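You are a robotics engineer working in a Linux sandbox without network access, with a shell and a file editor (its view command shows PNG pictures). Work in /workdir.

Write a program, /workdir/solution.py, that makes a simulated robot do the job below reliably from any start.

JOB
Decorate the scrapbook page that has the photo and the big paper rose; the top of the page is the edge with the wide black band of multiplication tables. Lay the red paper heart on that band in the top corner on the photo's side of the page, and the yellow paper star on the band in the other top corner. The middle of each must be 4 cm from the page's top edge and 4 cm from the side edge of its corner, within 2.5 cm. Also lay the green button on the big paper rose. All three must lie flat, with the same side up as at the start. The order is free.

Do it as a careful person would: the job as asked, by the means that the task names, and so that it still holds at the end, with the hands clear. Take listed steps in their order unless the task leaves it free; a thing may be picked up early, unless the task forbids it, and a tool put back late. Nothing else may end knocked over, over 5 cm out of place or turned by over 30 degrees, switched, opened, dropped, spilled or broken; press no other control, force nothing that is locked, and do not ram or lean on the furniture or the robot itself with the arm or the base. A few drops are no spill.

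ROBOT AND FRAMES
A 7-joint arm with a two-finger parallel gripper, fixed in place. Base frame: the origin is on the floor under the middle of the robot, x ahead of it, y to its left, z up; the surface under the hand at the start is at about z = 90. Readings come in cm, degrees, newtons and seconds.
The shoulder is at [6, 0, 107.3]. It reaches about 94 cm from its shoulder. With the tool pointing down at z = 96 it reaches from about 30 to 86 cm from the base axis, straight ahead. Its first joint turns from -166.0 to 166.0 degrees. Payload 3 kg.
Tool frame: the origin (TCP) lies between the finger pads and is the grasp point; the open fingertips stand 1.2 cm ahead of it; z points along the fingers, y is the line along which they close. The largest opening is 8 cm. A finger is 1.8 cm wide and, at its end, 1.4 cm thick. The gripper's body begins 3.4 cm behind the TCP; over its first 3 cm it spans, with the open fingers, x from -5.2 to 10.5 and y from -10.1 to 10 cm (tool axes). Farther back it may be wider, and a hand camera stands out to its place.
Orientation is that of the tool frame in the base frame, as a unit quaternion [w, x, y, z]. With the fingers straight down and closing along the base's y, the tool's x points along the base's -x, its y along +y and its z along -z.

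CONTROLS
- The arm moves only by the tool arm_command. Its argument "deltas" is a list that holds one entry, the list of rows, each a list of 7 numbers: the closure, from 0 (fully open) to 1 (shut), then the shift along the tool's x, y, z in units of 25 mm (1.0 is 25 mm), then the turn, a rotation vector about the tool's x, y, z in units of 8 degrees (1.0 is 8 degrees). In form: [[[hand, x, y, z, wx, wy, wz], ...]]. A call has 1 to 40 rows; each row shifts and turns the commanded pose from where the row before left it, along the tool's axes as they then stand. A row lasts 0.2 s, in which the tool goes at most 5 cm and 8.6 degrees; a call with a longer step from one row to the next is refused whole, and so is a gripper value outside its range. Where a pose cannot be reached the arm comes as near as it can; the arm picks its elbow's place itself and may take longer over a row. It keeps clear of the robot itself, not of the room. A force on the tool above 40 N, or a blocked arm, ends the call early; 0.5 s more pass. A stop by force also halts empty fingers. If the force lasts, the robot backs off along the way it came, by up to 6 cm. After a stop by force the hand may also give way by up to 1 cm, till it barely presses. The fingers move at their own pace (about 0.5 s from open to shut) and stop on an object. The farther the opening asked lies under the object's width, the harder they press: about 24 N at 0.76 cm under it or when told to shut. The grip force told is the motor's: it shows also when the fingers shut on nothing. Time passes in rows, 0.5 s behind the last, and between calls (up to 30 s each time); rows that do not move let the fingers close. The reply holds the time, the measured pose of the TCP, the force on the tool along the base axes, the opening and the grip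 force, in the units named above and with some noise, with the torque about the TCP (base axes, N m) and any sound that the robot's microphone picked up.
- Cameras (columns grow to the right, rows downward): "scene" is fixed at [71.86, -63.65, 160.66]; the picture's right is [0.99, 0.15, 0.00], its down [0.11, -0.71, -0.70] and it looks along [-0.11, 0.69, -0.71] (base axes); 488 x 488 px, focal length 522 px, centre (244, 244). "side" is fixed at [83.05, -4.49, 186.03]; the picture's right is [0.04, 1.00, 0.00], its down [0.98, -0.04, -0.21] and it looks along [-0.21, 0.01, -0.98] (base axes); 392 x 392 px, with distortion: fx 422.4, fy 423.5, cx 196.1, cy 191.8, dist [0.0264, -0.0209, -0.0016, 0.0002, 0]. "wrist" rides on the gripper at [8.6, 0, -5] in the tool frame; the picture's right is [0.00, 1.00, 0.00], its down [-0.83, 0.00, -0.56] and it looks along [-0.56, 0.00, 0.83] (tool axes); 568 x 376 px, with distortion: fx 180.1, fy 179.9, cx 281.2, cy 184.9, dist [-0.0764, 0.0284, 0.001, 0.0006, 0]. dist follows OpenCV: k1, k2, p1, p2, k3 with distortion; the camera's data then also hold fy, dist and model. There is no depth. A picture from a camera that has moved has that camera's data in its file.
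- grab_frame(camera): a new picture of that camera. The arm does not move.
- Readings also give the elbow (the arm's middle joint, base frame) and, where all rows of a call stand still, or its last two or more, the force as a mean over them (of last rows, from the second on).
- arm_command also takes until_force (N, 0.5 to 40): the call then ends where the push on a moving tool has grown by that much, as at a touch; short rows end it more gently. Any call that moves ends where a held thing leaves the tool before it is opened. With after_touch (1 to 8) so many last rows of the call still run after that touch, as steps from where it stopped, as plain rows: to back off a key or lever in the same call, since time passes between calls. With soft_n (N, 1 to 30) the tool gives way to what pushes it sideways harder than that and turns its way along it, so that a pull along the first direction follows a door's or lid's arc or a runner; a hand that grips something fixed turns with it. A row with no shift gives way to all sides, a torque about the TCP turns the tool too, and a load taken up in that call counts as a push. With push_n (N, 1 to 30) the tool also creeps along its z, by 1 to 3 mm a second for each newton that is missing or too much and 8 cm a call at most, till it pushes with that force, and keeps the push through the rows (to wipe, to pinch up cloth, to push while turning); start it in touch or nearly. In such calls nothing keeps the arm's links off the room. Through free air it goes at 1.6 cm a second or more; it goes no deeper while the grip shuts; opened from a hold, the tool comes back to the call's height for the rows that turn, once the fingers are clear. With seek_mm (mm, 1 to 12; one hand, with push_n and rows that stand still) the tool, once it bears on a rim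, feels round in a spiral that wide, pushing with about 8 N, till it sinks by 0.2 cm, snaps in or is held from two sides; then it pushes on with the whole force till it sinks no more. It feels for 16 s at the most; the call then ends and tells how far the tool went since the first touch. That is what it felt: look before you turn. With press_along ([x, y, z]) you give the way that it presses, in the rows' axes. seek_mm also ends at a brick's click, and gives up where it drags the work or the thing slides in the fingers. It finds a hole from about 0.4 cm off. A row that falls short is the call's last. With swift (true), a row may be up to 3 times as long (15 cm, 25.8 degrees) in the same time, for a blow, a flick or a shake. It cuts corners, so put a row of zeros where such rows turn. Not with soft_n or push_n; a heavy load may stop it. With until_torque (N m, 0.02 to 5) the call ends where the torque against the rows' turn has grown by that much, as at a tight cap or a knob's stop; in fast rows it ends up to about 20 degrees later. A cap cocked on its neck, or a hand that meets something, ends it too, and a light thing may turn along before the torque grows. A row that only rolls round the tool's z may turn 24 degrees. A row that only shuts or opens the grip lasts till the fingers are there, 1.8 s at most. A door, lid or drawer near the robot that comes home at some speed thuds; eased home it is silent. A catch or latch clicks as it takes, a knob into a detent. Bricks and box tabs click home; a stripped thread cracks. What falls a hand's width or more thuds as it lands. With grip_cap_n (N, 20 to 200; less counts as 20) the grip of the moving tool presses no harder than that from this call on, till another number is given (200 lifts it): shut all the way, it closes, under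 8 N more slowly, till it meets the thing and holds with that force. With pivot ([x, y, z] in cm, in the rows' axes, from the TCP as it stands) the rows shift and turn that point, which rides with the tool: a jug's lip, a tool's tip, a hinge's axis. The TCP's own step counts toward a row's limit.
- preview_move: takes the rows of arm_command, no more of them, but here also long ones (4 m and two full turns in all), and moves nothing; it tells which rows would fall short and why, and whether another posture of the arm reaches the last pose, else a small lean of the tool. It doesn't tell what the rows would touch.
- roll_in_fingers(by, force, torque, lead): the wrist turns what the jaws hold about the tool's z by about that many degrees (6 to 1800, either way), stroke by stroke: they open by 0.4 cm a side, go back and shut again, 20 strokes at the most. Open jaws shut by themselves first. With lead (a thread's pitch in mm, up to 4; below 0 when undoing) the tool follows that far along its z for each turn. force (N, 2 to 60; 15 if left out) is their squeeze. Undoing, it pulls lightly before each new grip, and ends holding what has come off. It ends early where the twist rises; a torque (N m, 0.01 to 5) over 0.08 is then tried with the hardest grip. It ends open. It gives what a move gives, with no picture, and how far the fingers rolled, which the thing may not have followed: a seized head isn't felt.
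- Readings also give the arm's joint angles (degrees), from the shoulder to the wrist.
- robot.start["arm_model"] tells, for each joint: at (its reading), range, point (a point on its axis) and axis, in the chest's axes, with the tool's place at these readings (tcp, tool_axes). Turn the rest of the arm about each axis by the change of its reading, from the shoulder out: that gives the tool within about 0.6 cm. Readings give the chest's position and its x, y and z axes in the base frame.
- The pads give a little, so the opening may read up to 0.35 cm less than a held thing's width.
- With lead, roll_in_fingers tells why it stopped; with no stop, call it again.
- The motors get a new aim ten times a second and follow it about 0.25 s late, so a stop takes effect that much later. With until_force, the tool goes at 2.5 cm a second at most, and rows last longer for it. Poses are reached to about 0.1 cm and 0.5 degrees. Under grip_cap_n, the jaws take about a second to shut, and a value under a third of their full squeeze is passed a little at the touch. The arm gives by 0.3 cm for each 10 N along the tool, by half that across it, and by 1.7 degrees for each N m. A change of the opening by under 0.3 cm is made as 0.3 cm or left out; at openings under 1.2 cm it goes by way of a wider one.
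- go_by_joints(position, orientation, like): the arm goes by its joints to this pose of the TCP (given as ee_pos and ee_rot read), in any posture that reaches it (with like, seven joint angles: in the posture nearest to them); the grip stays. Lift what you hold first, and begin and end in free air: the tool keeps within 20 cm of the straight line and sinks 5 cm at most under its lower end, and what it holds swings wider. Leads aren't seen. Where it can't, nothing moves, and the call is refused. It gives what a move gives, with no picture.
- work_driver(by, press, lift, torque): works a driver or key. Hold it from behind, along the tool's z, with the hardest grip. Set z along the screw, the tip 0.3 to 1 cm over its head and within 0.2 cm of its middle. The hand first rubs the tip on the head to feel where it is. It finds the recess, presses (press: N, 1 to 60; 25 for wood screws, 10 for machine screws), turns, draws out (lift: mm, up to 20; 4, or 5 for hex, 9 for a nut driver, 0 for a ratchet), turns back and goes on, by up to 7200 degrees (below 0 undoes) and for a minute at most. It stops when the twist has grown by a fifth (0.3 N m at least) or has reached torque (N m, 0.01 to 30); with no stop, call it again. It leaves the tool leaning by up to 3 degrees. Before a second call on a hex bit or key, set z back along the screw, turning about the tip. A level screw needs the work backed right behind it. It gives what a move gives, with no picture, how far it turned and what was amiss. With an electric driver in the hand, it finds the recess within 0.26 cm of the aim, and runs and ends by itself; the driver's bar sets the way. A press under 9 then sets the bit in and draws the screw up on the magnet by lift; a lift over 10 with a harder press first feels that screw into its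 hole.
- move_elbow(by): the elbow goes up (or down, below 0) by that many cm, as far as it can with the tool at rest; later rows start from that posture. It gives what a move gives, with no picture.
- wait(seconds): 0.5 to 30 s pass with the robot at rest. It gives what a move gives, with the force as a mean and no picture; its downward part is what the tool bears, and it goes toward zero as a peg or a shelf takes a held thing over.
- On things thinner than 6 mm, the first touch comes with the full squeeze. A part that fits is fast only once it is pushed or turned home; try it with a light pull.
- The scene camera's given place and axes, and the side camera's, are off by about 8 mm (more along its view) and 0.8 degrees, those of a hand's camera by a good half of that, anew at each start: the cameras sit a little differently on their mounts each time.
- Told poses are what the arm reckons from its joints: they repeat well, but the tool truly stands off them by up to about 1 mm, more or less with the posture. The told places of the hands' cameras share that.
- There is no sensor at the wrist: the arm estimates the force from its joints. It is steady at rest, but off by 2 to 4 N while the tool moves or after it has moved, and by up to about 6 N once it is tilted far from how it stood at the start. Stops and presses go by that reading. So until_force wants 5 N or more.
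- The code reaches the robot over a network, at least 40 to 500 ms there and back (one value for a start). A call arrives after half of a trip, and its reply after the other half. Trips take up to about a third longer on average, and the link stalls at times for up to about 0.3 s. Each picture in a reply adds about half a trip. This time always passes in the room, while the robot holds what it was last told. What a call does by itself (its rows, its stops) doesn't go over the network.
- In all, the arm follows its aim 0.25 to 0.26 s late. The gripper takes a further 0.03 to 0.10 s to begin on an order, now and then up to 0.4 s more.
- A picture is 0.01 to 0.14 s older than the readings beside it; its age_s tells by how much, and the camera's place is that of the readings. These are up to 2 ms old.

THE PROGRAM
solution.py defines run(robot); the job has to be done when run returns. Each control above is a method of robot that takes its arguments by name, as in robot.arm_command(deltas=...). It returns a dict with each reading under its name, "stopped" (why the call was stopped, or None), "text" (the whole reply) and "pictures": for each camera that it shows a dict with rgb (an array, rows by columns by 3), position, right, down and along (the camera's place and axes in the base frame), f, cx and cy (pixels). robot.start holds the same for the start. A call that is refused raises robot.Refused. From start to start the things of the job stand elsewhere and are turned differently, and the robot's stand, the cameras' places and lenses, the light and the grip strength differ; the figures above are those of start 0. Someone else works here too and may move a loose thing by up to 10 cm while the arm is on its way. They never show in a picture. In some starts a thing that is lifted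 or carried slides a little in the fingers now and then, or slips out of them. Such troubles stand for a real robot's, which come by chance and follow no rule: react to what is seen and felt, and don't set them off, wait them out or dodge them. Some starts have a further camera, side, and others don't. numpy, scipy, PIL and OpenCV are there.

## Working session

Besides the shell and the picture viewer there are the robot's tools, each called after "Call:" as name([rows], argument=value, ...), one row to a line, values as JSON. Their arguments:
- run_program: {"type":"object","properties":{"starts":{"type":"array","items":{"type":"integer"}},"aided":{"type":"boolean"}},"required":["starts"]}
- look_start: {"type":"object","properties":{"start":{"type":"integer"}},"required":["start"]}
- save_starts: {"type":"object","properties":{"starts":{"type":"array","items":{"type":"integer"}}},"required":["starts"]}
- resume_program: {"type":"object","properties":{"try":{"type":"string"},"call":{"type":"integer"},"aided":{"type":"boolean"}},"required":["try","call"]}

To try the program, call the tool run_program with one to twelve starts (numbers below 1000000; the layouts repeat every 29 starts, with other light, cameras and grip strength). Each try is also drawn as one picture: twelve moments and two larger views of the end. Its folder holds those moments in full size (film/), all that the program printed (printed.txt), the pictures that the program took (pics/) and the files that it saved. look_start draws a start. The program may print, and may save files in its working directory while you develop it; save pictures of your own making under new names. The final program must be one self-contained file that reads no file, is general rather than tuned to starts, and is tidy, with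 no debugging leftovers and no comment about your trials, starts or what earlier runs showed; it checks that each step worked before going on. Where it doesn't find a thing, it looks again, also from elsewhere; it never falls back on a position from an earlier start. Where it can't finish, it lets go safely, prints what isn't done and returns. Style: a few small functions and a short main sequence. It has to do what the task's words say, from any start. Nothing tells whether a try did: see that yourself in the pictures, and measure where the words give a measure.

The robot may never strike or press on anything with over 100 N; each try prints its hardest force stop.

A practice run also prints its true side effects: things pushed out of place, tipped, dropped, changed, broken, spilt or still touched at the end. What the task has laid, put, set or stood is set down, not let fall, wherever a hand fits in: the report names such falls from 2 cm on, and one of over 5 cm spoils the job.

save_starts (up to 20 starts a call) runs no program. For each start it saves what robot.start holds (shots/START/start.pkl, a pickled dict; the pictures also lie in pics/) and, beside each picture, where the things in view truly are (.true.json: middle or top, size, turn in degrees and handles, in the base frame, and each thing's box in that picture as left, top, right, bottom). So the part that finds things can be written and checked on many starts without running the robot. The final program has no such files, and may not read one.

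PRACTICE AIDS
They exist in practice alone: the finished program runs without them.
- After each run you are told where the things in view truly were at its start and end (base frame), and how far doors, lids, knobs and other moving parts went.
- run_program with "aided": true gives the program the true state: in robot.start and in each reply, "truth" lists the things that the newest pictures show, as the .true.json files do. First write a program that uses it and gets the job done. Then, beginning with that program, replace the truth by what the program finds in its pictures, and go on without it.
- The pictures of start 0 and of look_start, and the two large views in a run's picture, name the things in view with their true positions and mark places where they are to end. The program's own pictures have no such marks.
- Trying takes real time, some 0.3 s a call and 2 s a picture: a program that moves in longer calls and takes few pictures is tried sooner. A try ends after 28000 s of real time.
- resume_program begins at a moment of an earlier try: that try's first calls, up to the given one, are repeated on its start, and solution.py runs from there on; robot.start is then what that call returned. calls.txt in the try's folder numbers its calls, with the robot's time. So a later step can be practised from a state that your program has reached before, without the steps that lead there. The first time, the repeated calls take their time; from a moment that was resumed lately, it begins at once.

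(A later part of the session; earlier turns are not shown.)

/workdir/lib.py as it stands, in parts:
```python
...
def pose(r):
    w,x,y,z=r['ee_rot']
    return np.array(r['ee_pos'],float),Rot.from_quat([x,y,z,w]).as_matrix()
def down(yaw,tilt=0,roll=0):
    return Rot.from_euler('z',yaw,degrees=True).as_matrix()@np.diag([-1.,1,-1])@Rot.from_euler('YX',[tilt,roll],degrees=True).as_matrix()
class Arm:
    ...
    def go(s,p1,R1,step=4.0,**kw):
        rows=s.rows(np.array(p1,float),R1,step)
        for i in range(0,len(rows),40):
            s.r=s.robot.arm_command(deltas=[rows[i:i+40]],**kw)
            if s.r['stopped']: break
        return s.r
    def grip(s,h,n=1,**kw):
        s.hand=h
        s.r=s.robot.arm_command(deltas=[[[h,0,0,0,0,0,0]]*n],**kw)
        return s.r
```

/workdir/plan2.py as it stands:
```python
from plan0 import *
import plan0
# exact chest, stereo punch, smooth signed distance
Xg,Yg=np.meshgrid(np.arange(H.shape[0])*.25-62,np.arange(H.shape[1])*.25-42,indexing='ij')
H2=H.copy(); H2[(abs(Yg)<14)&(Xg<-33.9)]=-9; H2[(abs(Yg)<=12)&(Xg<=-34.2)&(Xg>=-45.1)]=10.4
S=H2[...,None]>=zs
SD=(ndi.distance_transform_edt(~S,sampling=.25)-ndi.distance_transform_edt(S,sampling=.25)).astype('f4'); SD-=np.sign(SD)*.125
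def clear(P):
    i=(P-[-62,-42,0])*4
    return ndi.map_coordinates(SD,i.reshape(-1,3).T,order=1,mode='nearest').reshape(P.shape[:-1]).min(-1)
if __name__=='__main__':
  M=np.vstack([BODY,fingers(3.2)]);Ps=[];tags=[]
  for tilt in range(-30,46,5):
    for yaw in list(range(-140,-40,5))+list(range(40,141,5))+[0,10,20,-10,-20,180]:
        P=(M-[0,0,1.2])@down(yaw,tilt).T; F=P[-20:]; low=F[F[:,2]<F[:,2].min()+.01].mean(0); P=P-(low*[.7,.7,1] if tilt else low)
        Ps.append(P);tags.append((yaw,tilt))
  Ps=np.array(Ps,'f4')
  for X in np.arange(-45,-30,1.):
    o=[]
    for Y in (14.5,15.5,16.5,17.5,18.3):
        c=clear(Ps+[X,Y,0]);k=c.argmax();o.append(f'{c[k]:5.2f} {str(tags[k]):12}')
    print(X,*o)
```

```bash
cd /workdir
cat lib.py > solution.py; cat >> solution.py <<'E'
def run(robot):
    a=Arm(robot); out=open('log.txt','w')
    def log(*x): print(*x,file=out,flush=True)
    T={t['name']:t for t in robot.start['truth']}
    def truth(n): 
        f=robot.grab_frame(camera='wrist'); T.update({t['name']:t for t in f['truth']}); t=T[n]; return t['centre'],t['yaw'],t['tilt']
    def move(n,beta,shift,w,tilt,err,goal):
        if not (56<T[n]['centre'][0]<64 and -15<T[n]['centre'][1]<9): return
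        a.hand=1-(w+1.2)/8; want=180 if tilt<=0 else 0
        for z in (103,94):
            t=T[n]; ax=t['yaw']+(90 if 'star' in n else 0)
            opts=[(ax+72*k,ax+72*k+b-90+f) for k in range(5 if 'star' in n else 1) for b in (beta,-beta) for f in (0,180)]
            ax,yaw=min(opts,key=lambda o:abs((o[1]-want+10+180)%360-180)); yaw=(yaw-want+180)%360-180+want
            R=down(yaw,tilt); xh=down(yaw)[:,0]; ax=np.radians(ax)
            c=np.array(t['centre'])+shift*np.array([np.cos(ax),np.sin(ax),0])+err*xh*np.sign(tilt)
            th=np.radians(abs(tilt)); s=min(.9,.075*(1/np.tan(th)-np.tan(th))) if tilt else 0
            c=c-R@[-.9*np.sign(tilt),0,1.2]-np.sign(tilt)*s*xh
            if z>100:
                p,R0=pose(a.r); a.go([p[0],p[1],105],R0)
                if R0[0,0]*R[0,0]<0: a.go([60,0,108],down(90))
            assert not a.go([c[0],c[1],z],R,**({'until_force':10} if z<100 else {}))['stopped']
            if z>100: truth(n)
        t0=truth(n)
        p=a.go([c[0],c[1],90.8],R,step=.15,until_force=6)['ee_pos']; assert p[2]<92
        e=np.dot(np.array(p)-c,xh)*np.sign(tilt)
        r=a.grip(1-(w-.45)/8,2,grip_cap_n=20); w1=r['gripper_width'],r['gripper_force']
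        r=a.go([c[0],c[1],93],R,step=.5); t1=truth(n)
        g=c[:2]+np.array(goal)-t['centre'][:2]
        r=a.go([*g,93],R,step=2,until_force=10); w2=r['gripper_width'],r['gripper_force']
        z2=a.go([*g,90.8],R,step=.15,until_force=6)['ee_pos'][2]
        a.grip(1-(w2[0]+1.)/8,2)
        a.go([*g,97],R); log(n[6:],beta,tilt,'err',round(err+e,2),'yaw',round(yaw),'w',w1,w2,t0,t1,truth(n))
    a.go([55,0,115],down(0))
    G=(60,5)
    for tilt,err in [(45,0),(30,0),(45,.15),(45,-.15),(30,.2),(30,-.2),(20,0),(-10,0),(-20,0),(-30,0),(-20,.2),(-20,-.2),(-30,.2),(-30,-.2)]: move('paper star',90,.45,4,tilt,err,G)
    G=(60,-7)
    move('paper heart',90,-.66,4,0,0,G)
    for b,sh,w in [(90,-.66,4),(45,.17,3.51),(68,-.4,3.85),(18.4,1.83,3.79)]:
        for tilt,err in [(-20,0),(-30,.2),(-30,-.2),(45,0)]: move('paper heart',b,sh,w,tilt,err,G)
E
```

```text
(no output)
```

Call:
run_program(starts=[2], aided=true)

```text
start 2: the program ran to its end; ended at 729 s after 443 calls; force stops 0; side effects: none; picture: runs/009_start2/film.png
truly, at the start (base frame, cm): paper heart middle [61.7, -14.2, 90.1], turned 176.0 degrees; scrapbook page middle [80.0, -5.0, 90.0], turned 90.0 degrees; paper star middle [60.0, 7.1, 90.1], turned -160.0 degrees; button middle [57.3, -15.0, 90.1], turned 16.0 degrees; paper rose middle [78.9, -7.2, 90.3], turned 90.0 degrees; hole punch lever middle [42.5, 20.1, 95.8], turned to -0.0 degrees (shut 0.0, open 16.0); tags drawer middle [41.0, 2.9, 97.0], slid to 0.0 (shut 0.0, open 7.5); hole punch middle [41.5, 20.0, 91.9], turned 95.0 degrees; water glass middle [40.0, 35.0, 94.6], turned 90.0 degrees; scraps drawer middle [41.0, 2.9, 92.0], slid to 0.0 (shut 0.0, open 7.5); gems drawer middle [41.0, -5.0, 97.0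], slid to 0.0 (shut 0.0, open 7.5); trim chest middle [40.3, -5.0, 95.2], turned 90.0 degrees; spares drawer middle [41.0, -5.0, 92.0], slid to 0.0 (shut 0.0, open 7.5); tiny paper scrap middle [56.7, 15.6, 90.0], turned 90.0 degrees; buttons drawer middle [41.0, -12.9, 97.0], slid to 0.0 (shut 0.0, open 7.5); large paper scrap middle [61.2, 22.8, 90.2], turned 90.0 degrees
truly, at the end (base frame, cm): paper heart middle [60.1, -7.2, 90.1], turned 76.0 degrees; scrapbook page middle [80.0, -5.0, 90.0], turned 90.0 degrees; paper star middle [59.9, 4.9, 90.2], turned 88.0 degrees; button middle [57.3, -15.0, 90.1], turned 16.0 degrees; paper rose middle [78.9, -7.2, 90.3], turned 90.0 degrees; small foam square middle [61.6, -22.6, 90.1], turned 125.0 degrees; gems drawer middle [41.0, -5.0, 97.0], slid to 0.0 (shut 0.0, open 7.5); tape runner middle [55.9, -23.2, 90.8], turned 12.0 degrees; spares drawer middle [41.0, -5.0, 92.0], slid to 0.0 (shut 0.0, open 7.5); trim chest middle [40.3, -5.0, 95.2], turned 90.0 degrees; buttons drawer middle [41.0, -12.9, 97.0], slid to 0.0 (shut 0.0, open 7.5); tags drawer middle [41.0, 2.9, 97.0], slid to 0.0 (shut 0.0, open 7.5); studs drawer middle [41.0, -12.9, 92.0], slid to 0.0 (shut 0.0, open 7.5); scraps drawer middle [41.0, 2.9, 92.0], slid to 0.0 (shut 0.0, open 7.5); tiny paper scrap middle [56.7, 15.6, 90.0], turned 90.0 degrees; checked paper scrap middle [62.0, 17.9, 90.2], turned 90.0 degrees
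truly, parts that move: hole punch lever turns from 0 (shut) to 16 (open) degrees: -0 at the start, -0 to -0 on the way, -0 at the end; tags drawer slides from 0 (shut) to 75 (open) mm: 0 at the start, 0 to 0 on the way, 0 at the end; scraps drawer slides from 0 (shut) to 75 (open) mm: 0 at the start, 0 to 0 on the way, 0 at the end; gems drawer slides from 0 (shut) to 75 (open) mm: 0 at the start, 0 to 0 on the way, 0 at the end; spares drawer slides from 0 (shut) to 75 (open) mm: 0 at the start, 0 to 0 on the way, 0 at the end; buttons drawer slides from 0 (shut) to 75 (open) mm: 0 at the start, 0 to 0 on the way, 0 at the end; studs drawer slides from 0 (shut) to 75 (open) mm: 0 at the start, 0 to 0 on the way, 0 at the end; pearl mist pump slides from 0 (shut) to 5 (open) mm: -0 at the start, -0 to -0 on the way, -0 at the end
```

```bash
cd /workdir; cat runs/009_start2/log.txt | tr -d '(),[]'
```

```text
star 90 45 err -0.13 yaw 2 w 3.6 0.1 3.6 0.0 60.0 7.1 90.1 -160.0 0 59.5 6.8 90.1 -174.0 0 59.4 6.8 90.1 -174.0 0
star 90 30 err -0.06 yaw -12 w 3.88 18.4 3.88 18.2 59.4 6.8 90.1 -174.0 0 59.2 6.7 91.6 -176.0 0 59.9 4.9 90.1 -176.0 0
star 90 45 err 0.16 yaw -14 w 3.57 0.0 3.57 0.0 59.9 4.9 90.1 -176.0 0 60.0 4.4 90.1 -172.0 0 60.0 4.4 90.1 -172.0 0
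star 90 45 err -0.2 yaw -10 w 3.54 0.1 3.54 0.1 60.0 4.4 90.1 -172.0 0 57.7 5.3 90.1 93.0 0 57.7 5.3 90.1 93.0 0
star 90 30 err 0.18 yaw 3 w 3.88 18.7 3.88 16.6 57.7 5.3 90.1 93.0 0 57.6 5.3 91.6 93.0 1 59.9 5.0 90.2 93.0 0
star 90 30 err -0.25 yaw 3 w 3.88 17.7 3.54 0.1 59.9 5.0 90.2 93.0 0 59.8 4.7 90.1 87.0 0 59.7 4.7 90.1 87.0 0
star 90 20 err -0.06 yaw -3 w 3.88 17.5 3.88 17.8 59.7 4.7 90.1 87.0 0 59.7 4.7 91.6 87.0 0 60.0 5.0 90.1 87.0 0
star 90 -10 err -0.03 yaw 177 w 3.88 18.3 3.88 18.4 60.0 5.0 90.1 87.0 0 60.0 5.0 91.8 87.0 0 59.8 5.0 90.1 87.0 0
star 90 -20 err -0.01 yaw 177 w 3.88 17.3 3.88 18.0 59.8 5.0 90.1 87.0 0 59.8 5.0 91.7 88.0 0 60.1 5.0 90.1 87.0 0
star 90 -30 err 0.05 yaw 177 w 3.88 18.2 3.88 18.7 60.1 5.0 90.1 87.0 0 60.1 5.0 91.6 88.0 1 60.0 5.0 90.2 88.0 0
star 90 -20 err 0.16 yaw 178 w 3.88 18.4 3.88 18.3 60.0 5.0 90.2 88.0 0 59.9 4.9 91.7 88.0 0 59.9 5.0 90.1 88.0 0
star 90 -20 err -0.21 yaw 178 w 3.88 19.2 3.88 19.4 59.9 5.0 90.1 88.0 0 59.9 4.9 91.7 87.0 0 60.1 4.9 90.1 88.0 0
star 90 -30 err 0.27 yaw 178 w 3.47 0.1 3.47 0.0 60.1 4.9 90.1 88.0 0 60.1 4.9 90.1 88.0 0 60.1 4.9 90.1 88.0 0
star 90 -30 err -0.23 yaw 178 w 3.88 19.2 3.88 18.9 60.1 4.9 90.1 88.0 0 60.1 4.9 91.6 88.0 0 59.9 4.9 90.2 88.0 0
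heart 90 0 err 0.0 yaw 176 w 3.88 19.0 3.88 18.4 61.7 -14.2 90.1 176.0 0 61.7 -14.2 91.9 176.0 0 59.9 -7.0 90.1 175.0 0
heart 90 -20 err -0.01 yaw 175 w 3.88 17.9 3.88 17.9 59.9 -7.0 90.1 175.0 0 59.9 -7.0 91.7 176.0 0 60.0 -7.0 90.1 176.0 0
heart 90 -30 err 0.21 yaw 176 w 3.81 18.6 3.81 19.1 60.0 -7.0 90.1 176.0 0 60.1 -7.0 91.6 176.0 0 60.0 -7.0 90.1 176.0 0
heart 90 -30 err -0.24 yaw 176 w 3.54 0.1 3.54 0.0 60.0 -7.0 90.1 176.0 0 57.1 -6.7 90.1 56.0 0 57.1 -6.7 90.1 56.0 0
heart 90 45 err -0.03 yaw 56 w 3.57 0.1 3.57 0.1 57.1 -6.7 90.1 56.0 0 56.9 -7.6 90.1 28.0 0 56.9 -7.7 90.1 24.0 0
heart 45 -20 err 0.03 yaw 159 w 3.4 18.6 3.4 18.4 56.9 -7.7 90.1 24.0 0 57.0 -7.1 91.7 26.0 0 60.1 -6.4 90.1 26.0 0
heart 45 -30 err 0.16 yaw 161 w 3.09 1.6 3.06 0.1 60.1 -6.4 90.1 26.0 0 60.1 -6.4 90.1 26.0 0 60.1 -6.4 90.1 26.0 0
heart 45 -30 err -0.23 yaw 161 w 3.03 0.7 3.03 0.1 60.1 -6.4 90.1 26.0 0 60.1 -6.4 90.1 26.0 0 60.1 -6.4 90.1 26.0 0
heart 45 45 err -0.06 yaw -19 w 3.4 16.1 3.4 16.4 60.1 -6.4 90.1 26.0 0 60.2 -5.8 91.6 28.0 1 60.1 -6.4 90.1 28.0 0
heart 68 -20 err -0.08 yaw 186 w 3.4 28.1 3.4 27.4 60.1 -6.4 90.1 28.0 0 59.4 -6.2 91.7 47.0 0 59.4 -6.8 90.1 47.0 0
heart 68 -30 err 0.2 yaw 205 w 3.4 28.0 3.4 28.0 59.4 -6.8 90.1 47.0 0 58.4 -6.9 90.5 66.0 0 59.0 -7.1 90.1 66.0 0
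heart 68 -30 err -0.08 yaw 224 w 3.4 27.9 3.4 27.9 59.0 -7.1 90.1 66.0 0 58.4 -7.2 91.6 84.0 1 59.4 -7.1 90.1 84.0 0
heart 68 45 err 0.0 yaw -74 w 3.57 17.6 3.37 0.1 59.4 -7.1 90.1 84.0 0 60.1 -7.3 90.1 76.0 0 60.1 -7.3 90.1 76.0 0
heart 18.4 -20 err 0.05 yaw 184 w 3.37 0.0 3.37 0.0 60.1 -7.3 90.1 76.0 0 60.1 -7.3 90.1 76.0 0 60.1 -7.3 90.1 76.0 0
heart 18.4 -30 err 0.21 yaw 184 w 3.3 0.1 3.3 0.1 60.1 -7.3 90.1 76.0 0 60.1 -7.2 90.1 76.0 0 60.1 -7.2 90.1 76.0 0
heart 18.4 -30 err -0.2 yaw 184 w 3.33 0.0 3.33 0.1 60.1 -7.2 90.1 76.0 0 60.1 -7.2 90.1 76.0 0 60.1 -7.2 90.1 76.0 0
heart 18.4 45 err -0.12 yaw 4 w 3.37 0.0 3.37 0.1 60.1 -7.2 90.1 76.0 0 60.1 -7.2 90.1 76.0 0 60.1 -7.2 90.1 76.0 0
```

```bash
cd /workdir && ls && cat lib.py && cat vis.py && cat dev.py
```

```text
Hroom.npy
dev.py
lib.py
m.png
m0.png
m1.png
m19.png
m2.png
m3.png
m6.png
pics
plan0.py
plan1.py
plan2.py
plan3.py
runs
shots
solution.py
start0
t1.py
t2.py
t3.py
tr.py
vis.py
import numpy as np, cv2, pickle
from scipy.spatial.transform import Rotation as Rot

def pose(r):
    w,x,y,z=r['ee_rot']
    return np.array(r['ee_pos'],float),Rot.from_quat([x,y,z,w]).as_matrix()
def down(yaw,tilt=0,roll=0):
    return Rot.from_euler('z',yaw,degrees=True).as_matrix()@np.diag([-1.,1,-1])@Rot.from_euler('YX',[tilt,roll],degrees=True).as_matrix()
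class Arm:
    def __init__(s,robot):
        s.robot=robot; s.r=robot.start; s.hand=0.
    def rows(s,p1,R1,step,turn=8.0,start=None):
        p,R=start or pose(s.r)
        rv=Rot.from_matrix(R.T@R1).as_rotvec()
        n=int(max(1,np.ceil(np.linalg.norm(p1-p)/step),np.ceil(np.degrees(np.linalg.norm(rv))/turn)))
        out=[]
        for i in range(n):
            Ri=R@Rot.from_rotvec(rv*i/n).as_matrix()
            out.append([s.hand,*(Ri.T@(p1-p)/n/2.5),*(np.degrees(rv)/n/8)])
        return np.array(out).tolist()
    def go(s,p1,R1,step=4.0,**kw):
        rows=s.rows(np.array(p1,float),R1,step)
        for i in range(0,len(rows),40):
            s.r=s.robot.arm_command(deltas=[rows[i:i+40]],**kw)
            if s.r['stopped']: break
        return s.r
    def grip(s,h,n=1,**kw):
        s.hand=h
        s.r=s.robot.arm_command(deltas=[[[h,0,0,0,0,0,0]]*n],**kw)
        return s.r
import numpy as np, cv2
from scipy.spatial.transform import Rotation as Rot
from scipy.optimize import least_squares
from scipy import ndimage as ndi

class View:
    def __init__(s,pic,tool=None,opening=8.):
        s.rgb=np.ascontiguousarray(pic['rgb']); s.told=np.array(pic['position'],float),np.array([pic['right'],pic['down'],pic['along']],float).T
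        s.K=np.array([[pic['f'],0,pic['cx']-.5],[0,pic.get('fy',pic['f']),pic['cy']-.5],[0,0,1]]); s.dist=np.array(pic.get('dist',np.zeros(5)),float)
        s.mount(np.zeros(6))
        s.clear=np.ones(s.rgb.shape[:2],np.uint8)
        if tool is not None:
            p,R=tool
            w=opening/2
            parts=[[(x,y,z) for x in (-2,2.6) for y in (y0,y0+2) for z in (-2.6,-5)] for y0 in range(-10,10,2)]
            for sg in (-1,1):
                parts.append([(x,sg*y,z) for x in (-1.6,1.6) for y,z in ((w-.6,1.8),(w+2,1.8),(w-.6,-1),(w+3.3,-2),(w+3.3,-3.4),(w,-3.4))])
            for q in parts:
                uv=np.stack(s.project(p+np.array(q,float)@R.T),-1)
                cv2.fillConvexPoly(s.clear,cv2.convexHull(uv.astype(np.int32)),0)
    def mount(s,d):
        p,R=s.told; s.p=p+R@d[:3]; s.R=R@Rot.from_rotvec(d[3:]).as_matrix()
    def project(s,P):
        q=((P-s.p)@s.R).astype(np.float32); z=np.maximum(q[...,2],1e-2)
        x,y=np.clip(q[...,0]/z,-3,3),np.clip(q[...,1]/z,-3,3); r=x*x+y*y
        k1,k2,p1,p2,k3=s.dist.tolist(); g=1+r*(k1+r*(k2+r*k3))
        (fx,_,cx),(_,fy,cy),_=s.K.tolist()
        return fx*(x*g+2*p1*x*y+p2*(r+2*x*x))+cx, fy*(y*g+p1*(r+2*y*y)+2*p2*x*y)+cy
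    def sample(s,P,img=None):
        u,v=s.project(P)
        return cv2.remap(s.rgb if img is None else img,u,v,cv2.INTER_LINEAR),cv2.remap(s.clear,u,v,cv2.INTER_NEAREST)>0
    def on_plane(s,local,z):
        d=local@s.R.T
        return s.p+d*((z-s.p[2])/d[:,2])[:,None]
def grid(c,half,res,z):
    a=np.arange(-half,half+res/2,res); X,Y=np.meshgrid(c[0]+a,c[1]+a,indexing='ij')
    return np.dstack([X,Y,np.full(X.shape,z)])
def calibrate(views,centre,z0=90.):
    G=grid(centre,35,0.15,z0); sift=cv2.SIFT_create(2500,contrastThreshold=0.02); F=[]
    for v in views:
        v.mount(np.zeros(6))
        im,ok=v.sample(G); g=cv2.cvtColor(im,cv2.COLOR_RGB2GRAY); g=(255*np.sqrt(g/255.)).astype(np.uint8)
        k,d=sift.detectAndCompute(g,ndi.binary_erosion(ok,iterations=6).astype(np.uint8))
        P=G[0,0]+np.array([[q.pt[1],q.pt[0],0] for q in k])*0.15
        F.append((P,d))
    M=[]
    for i in range(len(views)):
        for j in range(i):
            m=cv2.BFMatcher().knnMatch(F[i][1],F[j][1],k=2)
            ab=np.array([(a.queryIdx,a.trainIdx) for a,b in m if a.distance<.75*b.distance]).reshape(-1,2)
            A,B=F[i][0][ab[:,0]],F[j][0][ab[:,1]]; near=np.linalg.norm(A-B,axis=1)<3
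            M.append((views[i],(A[near]-views[i].p)@views[i].R,views[j],(B[near]-views[j].p)@views[j].R))
    def res(x):
        for v in views: v.mount(x[:6])
        return np.concatenate([(a.on_plane(A,x[6])-b.on_plane(B,x[6]))[:,:2].ravel() for a,A,b,B in M]+[x[:3]*.1,x[3:6]*5,[(x[6]-z0)*.03]])
    x=np.r_[np.zeros(6),z0]
    for sc in (.5,.08): x=least_squares(res,x,loss='cauchy',f_scale=sc,x_scale=[1,1,1,.02,.02,.02,1]).x
    r=res(x)
    return x,len(r)//2,np.median(abs(r))

def stereo(a,b,z0=90.,res=0.16,half=38):
    """height seen by a along each of its rays, indexed by where the ray meets the counter"""
    base=(b.p-a.p)[:2]; L=np.linalg.norm(base); ex=base/L; ey=np.array([-ex[1],ex[0]]); H=(a.p[2]+b.p[2])/2-z0
    t=np.arange(-half,half,res); U,V=np.meshgrid(t,t)
    P=np.dstack([a.p[:2]+U[...,None]*ex+V[...,None]*ey,np.full(U.shape,z0)])
    ims=[];oks=[]
    for v in (a,b):
        im,ok=v.sample(P); im=(255*np.sqrt(im/255.)).astype(np.uint8); im[~ok]=0
        ims.append(im);oks.append(ok)
    lo=-int(L/res*0.85); n=16*int(np.ceil((L/res*1.8-lo)/16)); pad=n
    ims=[cv2.copyMakeBorder(i,0,0,pad,pad,cv2.BORDER_CONSTANT) for i in ims]
    m=cv2.StereoSGBM_create(lo,n,BS,P1=P1*3*BS*BS,P2=P2*3*BS*BS,disp12MaxDiff=1,preFilterCap=31,uniquenessRatio=UQ,speckleWindowSize=150,speckleRange=1,mode=cv2.STEREO_SGBM_MODE_HH4)
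    d=m.compute(*ims)[:,pad:-pad]/16.
    cols=np.clip(np.arange(len(t))-d,0,len(t)-1).astype(int)
    ok=(d>=lo)&ndi.binary_erosion(oks[0],iterations=4)&np.take_along_axis(ndi.binary_erosion(oks[1],iterations=4),cols,1)
    h=np.where(ok,H*d*res/(L+np.maximum(d,lo)*res),np.nan).astype(np.float32)
    def seen(Q):
        q=(Q[...,:2]-a.p[:2])*(H/np.maximum(H-(Q[...,2:]-z0),1e-2))
        return cv2.remap(h,((q@ex+half)/res).astype(np.float32),((q@ey+half)/res).astype(np.float32),cv2.INTER_NEAREST,borderValue=np.nan)
    return seen,h
BS,P1,P2,UQ=5,4,40,8
def fuse(maps,G,z0=90.):
    zs=np.arange(0.5,18,0.25); free=[];occ=[]
    for z in zs:
        Q=G.copy();Q[...,2]=z0+z
        d=np.array([m(Q) for m in maps])-z
        free.append((d<0).sum(0)); occ.append(((d>=0)&(d<1.5)).sum(0))
    return zs,np.array(free),np.array(occ)
import json,sys,glob,pickle,os,cv2,numpy as np
def load(s):
    d=pickle.load(open(f'/workdir/shots/{s}/start.pkl','rb'))
    T={}
    for f in glob.glob(f'/workdir/shots/{s}/pics/*.true.json'):
        for t in json.load(open(f))['things']: T[t['name']]=t
    return d,T
def starts(): return sorted(int(x) for x in os.listdir('/workdir/shots'))
def project(p,P):
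    P=np.asarray(P,float)-p['position']
    x,y,z=P@p['right'],P@p['down'],P@p['along']
    ok=z>1; z=np.where(ok,z,1)
    x,y=x/z,y/z
    if p.get('dist') is not None:
        k1,k2,p1,p2,k3=p['dist']; r=x*x+y*y
        g=1+k1*r+k2*r*r+k3*r**3
        x,y=x*g+2*p1*x*y+p2*(r+2*x*x),y*g+p1*(r+2*y*y)+2*p2*x*y
    return np.where(ok,p['f']*x+p['cx'],-9),np.where(ok,p.get('fy',p['f'])*y+p['cy'],-9)
def pageframe(T):
    t=T['scrapbook page']; a=np.radians(t['yaw']-90)
    R=np.array([[np.cos(a),-np.sin(a)],[np.sin(a),np.cos(a)]])
    return np.array(t['centre'][:2]),R
```

```bash
cd /workdir && cat plan0.py && cat plan3.py && ls runs && ls shots/0 shots/0/pics && cat shots/0/pics/*scene.true.json | head -c 3000
```

```text
from vis import *
from lib import down
from dev import load,starts,pageframe
H=np.load('Hroom.npy'); H[H<.9]=-9; H[160:]=np.minimum(H[160:],-9)
zs=np.arange(0,24,.25)
D=ndi.distance_transform_edt(H[...,None]<zs,sampling=.25).astype('f4')-.125
def slab(quad,y0,y1,st=.6):
    q=np.array(quad,float);pts=[]
    for a,b in zip(q,np.roll(q,-1,0)):
        for t in np.linspace(0,1,int(np.linalg.norm(b-a)/st)+2)[:-1]:
            for y in np.linspace(y0,y1,int((y1-y0)/st)+2): pts.append([(a+(b-a)*t)[0],y,(a+(b-a)*t)[1]])
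    return np.array(pts)
BODY=np.vstack([slab([(-1.9,-3.4),(1.9,-3.4),(2.7,-10.5),(-2.7,-10.5)],-10.1,10.1,1.),slab([(-5.2,-4.4),(-2,-4.4),(-2,-8.2),(-5.2,-8.2)],-1.6,1.6),slab([(9.6,-5),(11,-7),(9,-8.3),(7.6,-6.3)],-1.25,1.25),slab([(3,-8.5),(8,-6.8),(8,-7.8),(3,-9.5)],-.5,.5),slab([(-4.4,-10.5),(4.4,-10.5),(4.4,-18),(-4.4,-18)],-4.4,4.4,1.5)])
def fingers(w): return np.array([(x,s*(w/2+y),z) for s in (-1,1) for x in (-.9,.9) for y,z in ((0,1.2),(1.4,1.2),(1.4,-.5),(2.6,-2),(2.6,-3.4))])
def clear(P):
    i=np.round((P-[-62,-42,0])*4).astype(int); i=np.clip(i,0,np.array(D.shape)-1)
    return D[i[...,0],i[...,1],i[...,2]].min(-1)
def best(q,size,offs=(0,),tilts=range(-30,46,5)):
    out=[]
    for off in offs:
        w=min(8,size+1.2+2*abs(off)); M=np.vstack([BODY,fingers(w)])
        for tilt in tilts:
            for yaw in range(-180,180,5):
                R=down(yaw,tilt); tip=np.array([.9*np.sign(-tilt)*min(1,abs(tilt)/25),off,1.2])
                P=(M-tip)@R.T+[q[0],q[1],0.05]; P[:,2]-=P[-20:,2].min()-.05
                out.append((round(float(clear(P)),2),yaw,tilt,off))
    return max(out,key=lambda a:(a[0],-abs(a[2])))
if __name__=='__main__':
  for s in starts():
    d,T=load(s);c,R=pageframe(T)
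    for n,size in [('paper heart',4),('paper star',3.5),('button',1.9)]:
        q=(np.array(T[n]['centre'][:2])-c)@R
        b=best(q,size,tilts=[0])
        if b[0]<1.5: print(s,n,q.round(1),b,best(q,size),best(q,size,(-2.8,-1.5,1.5,2.8) if size<2 else (-1.5,1.5)))
from plan2 import *
from scipy.optimize import minimize
Ps=[];tags=[]
def shape(w,yaw,tilt,roll):
    P=np.vstack([BODY,fingers(w)])@down(yaw,tilt,roll).T; F=P[-20:]; k=F[:,2].argmin(); return P-F[k]+[0,0,.3]
for w in (8,):
  for tilt in range(-30,50,5):
    for roll in range(-45,46,5):
      for yaw in list(range(-120,-59,10))+list(range(60,121,10)):
        if (yaw<0)!=(tilt<5): continue
        P=shape(w,yaw,tilt,roll)
        if P[:-20,2].min()>.7: Ps.append(P);tags.append((yaw,tilt,roll))
Ps=np.array(Ps,'f4');print(Ps.shape)
for X in np.arange(-43,-31,1.):
    o=[]
    for Y in (15,16,17,18):
        c=clear(Ps+[X,Y,0])
        k=c.argmax()
        def f(a):
            P=shape(8,*a); return -min(clear(P+[X,Y,0]),P[:-20,2].min()-.2)
        r=minimize(f,tags[k],method='Nelder-Mead',options=dict(initial_simplex=np.array(tags[k])+np.vstack([np.zeros(3),4*np.eye(3)]),maxfev=150))
        o.append(f'{-r.fun:5.2f} {str(r.x.round().astype(int)):16}')
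    print(X,*o)
002_start0
003_start0
004_start19
004_start6
005_start19
005_start6
006_start0
007_start2
008_start0
009_start2
shots/0:
pics
start.pkl

shots/0/pics:
000_scene.json
000_scene.png
000_scene.true.json
000_side.json
000_side.png
000_side.true.json
000_wrist.json
000_wrist.png
000_wrist.true.json
{"time_s": 0.0, "things": [{"name": "paper heart", "centre": [62.4, -16.5, 90.1], "size": [3.7, 4.0, 0.3], "yaw": -119.0, "tilt": 0, "foot_top_z": [90.0, 90.3], "box": [220, 331, 243, 351]}, {"name": "scrapbook page", "centre": [80.0, -5.0, 90.0], "size": [30.5, 30.2, 0.1], "yaw": 90.0, "tilt": 0, "foot_top_z": [90.0, 90.1], "box": [240, 233, 439, 394]}, {"name": "paper star", "centre": [56.7, -1.2, 90.1], "size": [4.0, 3.8, 0.3], "yaw": 36.0, "tilt": 0, "foot_top_z": [90.0, 90.3], "box": [201, 263, 222, 279]}, {"name": "button", "centre": [51.0, 14.6, 90.1], "size": [1.9, 1.9, 0.3], "yaw": 147.0, "tilt": 0, "foot_top_z": [90.0, 90.3], "box": [196, 207, 205, 214]}, {"name": "paper rose", "centre": [78.9, -7.1, 90.3], "size": [18.9, 25.8, 0.5], "yaw": 90.0, "tilt": 0, "foot_top_z": [90.1, 90.6], "box": [261, 266, 413, 362]}, {"name": "tags drawer", "centre": [41.0, 2.9, 97.0], "handles": [[47.1, 2.9, 97.0]], "moves": "slides", "axis": [1.0, 0.0, 0.0], "now": 0.0, "shut_open": [0.0, 7.5], "box": [149, 197, 166, 240]}, {"name": "gems drawer", "centre": [41.0, -5.0, 97.0], "handles": [[47.1, -5.0, 97.0]], "moves": "slides", "axis": [1.0, 0.0, 0.0], "now": 0.0, "shut_open": [0.0, 7.5], "box": [135, 225, 154, 273]}, {"name": "trim chest", "centre": [40.3, -5.0, 95.2], "size": [24.0, 11.0, 10.4], "yaw": 90.0, "tilt": 0, "foot_top_z": [90.0, 100.4], "box": [48, 186, 166, 333]}, {"name": "buttons drawer", "centre": [41.0, -12.9, 97.0], "handles": [[47.1, -12.9, 97.0]], "moves":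 "slides", "axis": [1.0, 0.0, 0.0], "now": 0.0, "shut_open": [0.0, 7.5], "box": [119, 258, 141, 309]}, {"name": "scraps drawer", "centre": [41.0, 2.9, 92.0], "handles": [[47.1, 2.9, 92.0]], "moves": "slides", "axis": [1.0, 0.0, 0.0], "now": 0.0, "shut_open": [0.0, 7.5], "box": [152, 217, 169, 259]}, {"name": "spares drawer", "centre": [41.0, -5.0, 92.0], "handles": [[47.1, -5.0, 92.0]], "moves": "slides", "axis": [1.0, 0.0, 0.0], "now": 0.0, "shut_open": [0.0, 7.5], "box": [139, 247, 157, 292]}, {"name": "studs drawer", "centre": [41.0, -12.9, 92.0], "handles": [[47.1, -12.9, 92.0]], "moves": "slides", "axis": [1.0, 0.0, 0.0], "now": 0.0, "shut_open": [0.0, 7.5], "box": [124, 279, 145, 328]}, {"name": "hole punch lever", "centre": [42.5, 20.1, 95.8], "handles": [[45.2, 20.3, 97.2]], "moves": "turns", "axis": [-0.09, 1.0, 0.0], "pivot": [38.6, 19.8, 93.4], "now": -0.0, "shut_open": [0.0, 16.0], "box": [141, 149, 185, 191]}, {"name": "hole punch", "centre": [41.5, 20.0, 91.9], "size": [11.5, 10.5, 3.8], "yaw": 95.0, "tilt": 0, "foot_top_z": [90.0, 93.8], "box": [136, 162, 190, 208]}, {"name": "tiny paper scrap", "centre": [56.7, 15.6, 90.0], "size": [1.6, 1.4, 0.0], "yaw": 90.0, "tilt": 0, "foot_top_z": [90.0, 90.0]}, {"name": "checked paper scrap", "centre": [62.0, 18.0, 90.2], "size": [4.1, 5.3, 0.3], "yaw": 90.0, "tilt": 0, "foot_top_z": [90.0, 90.3], "box": [243, 201, 270, 213]}]}
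```

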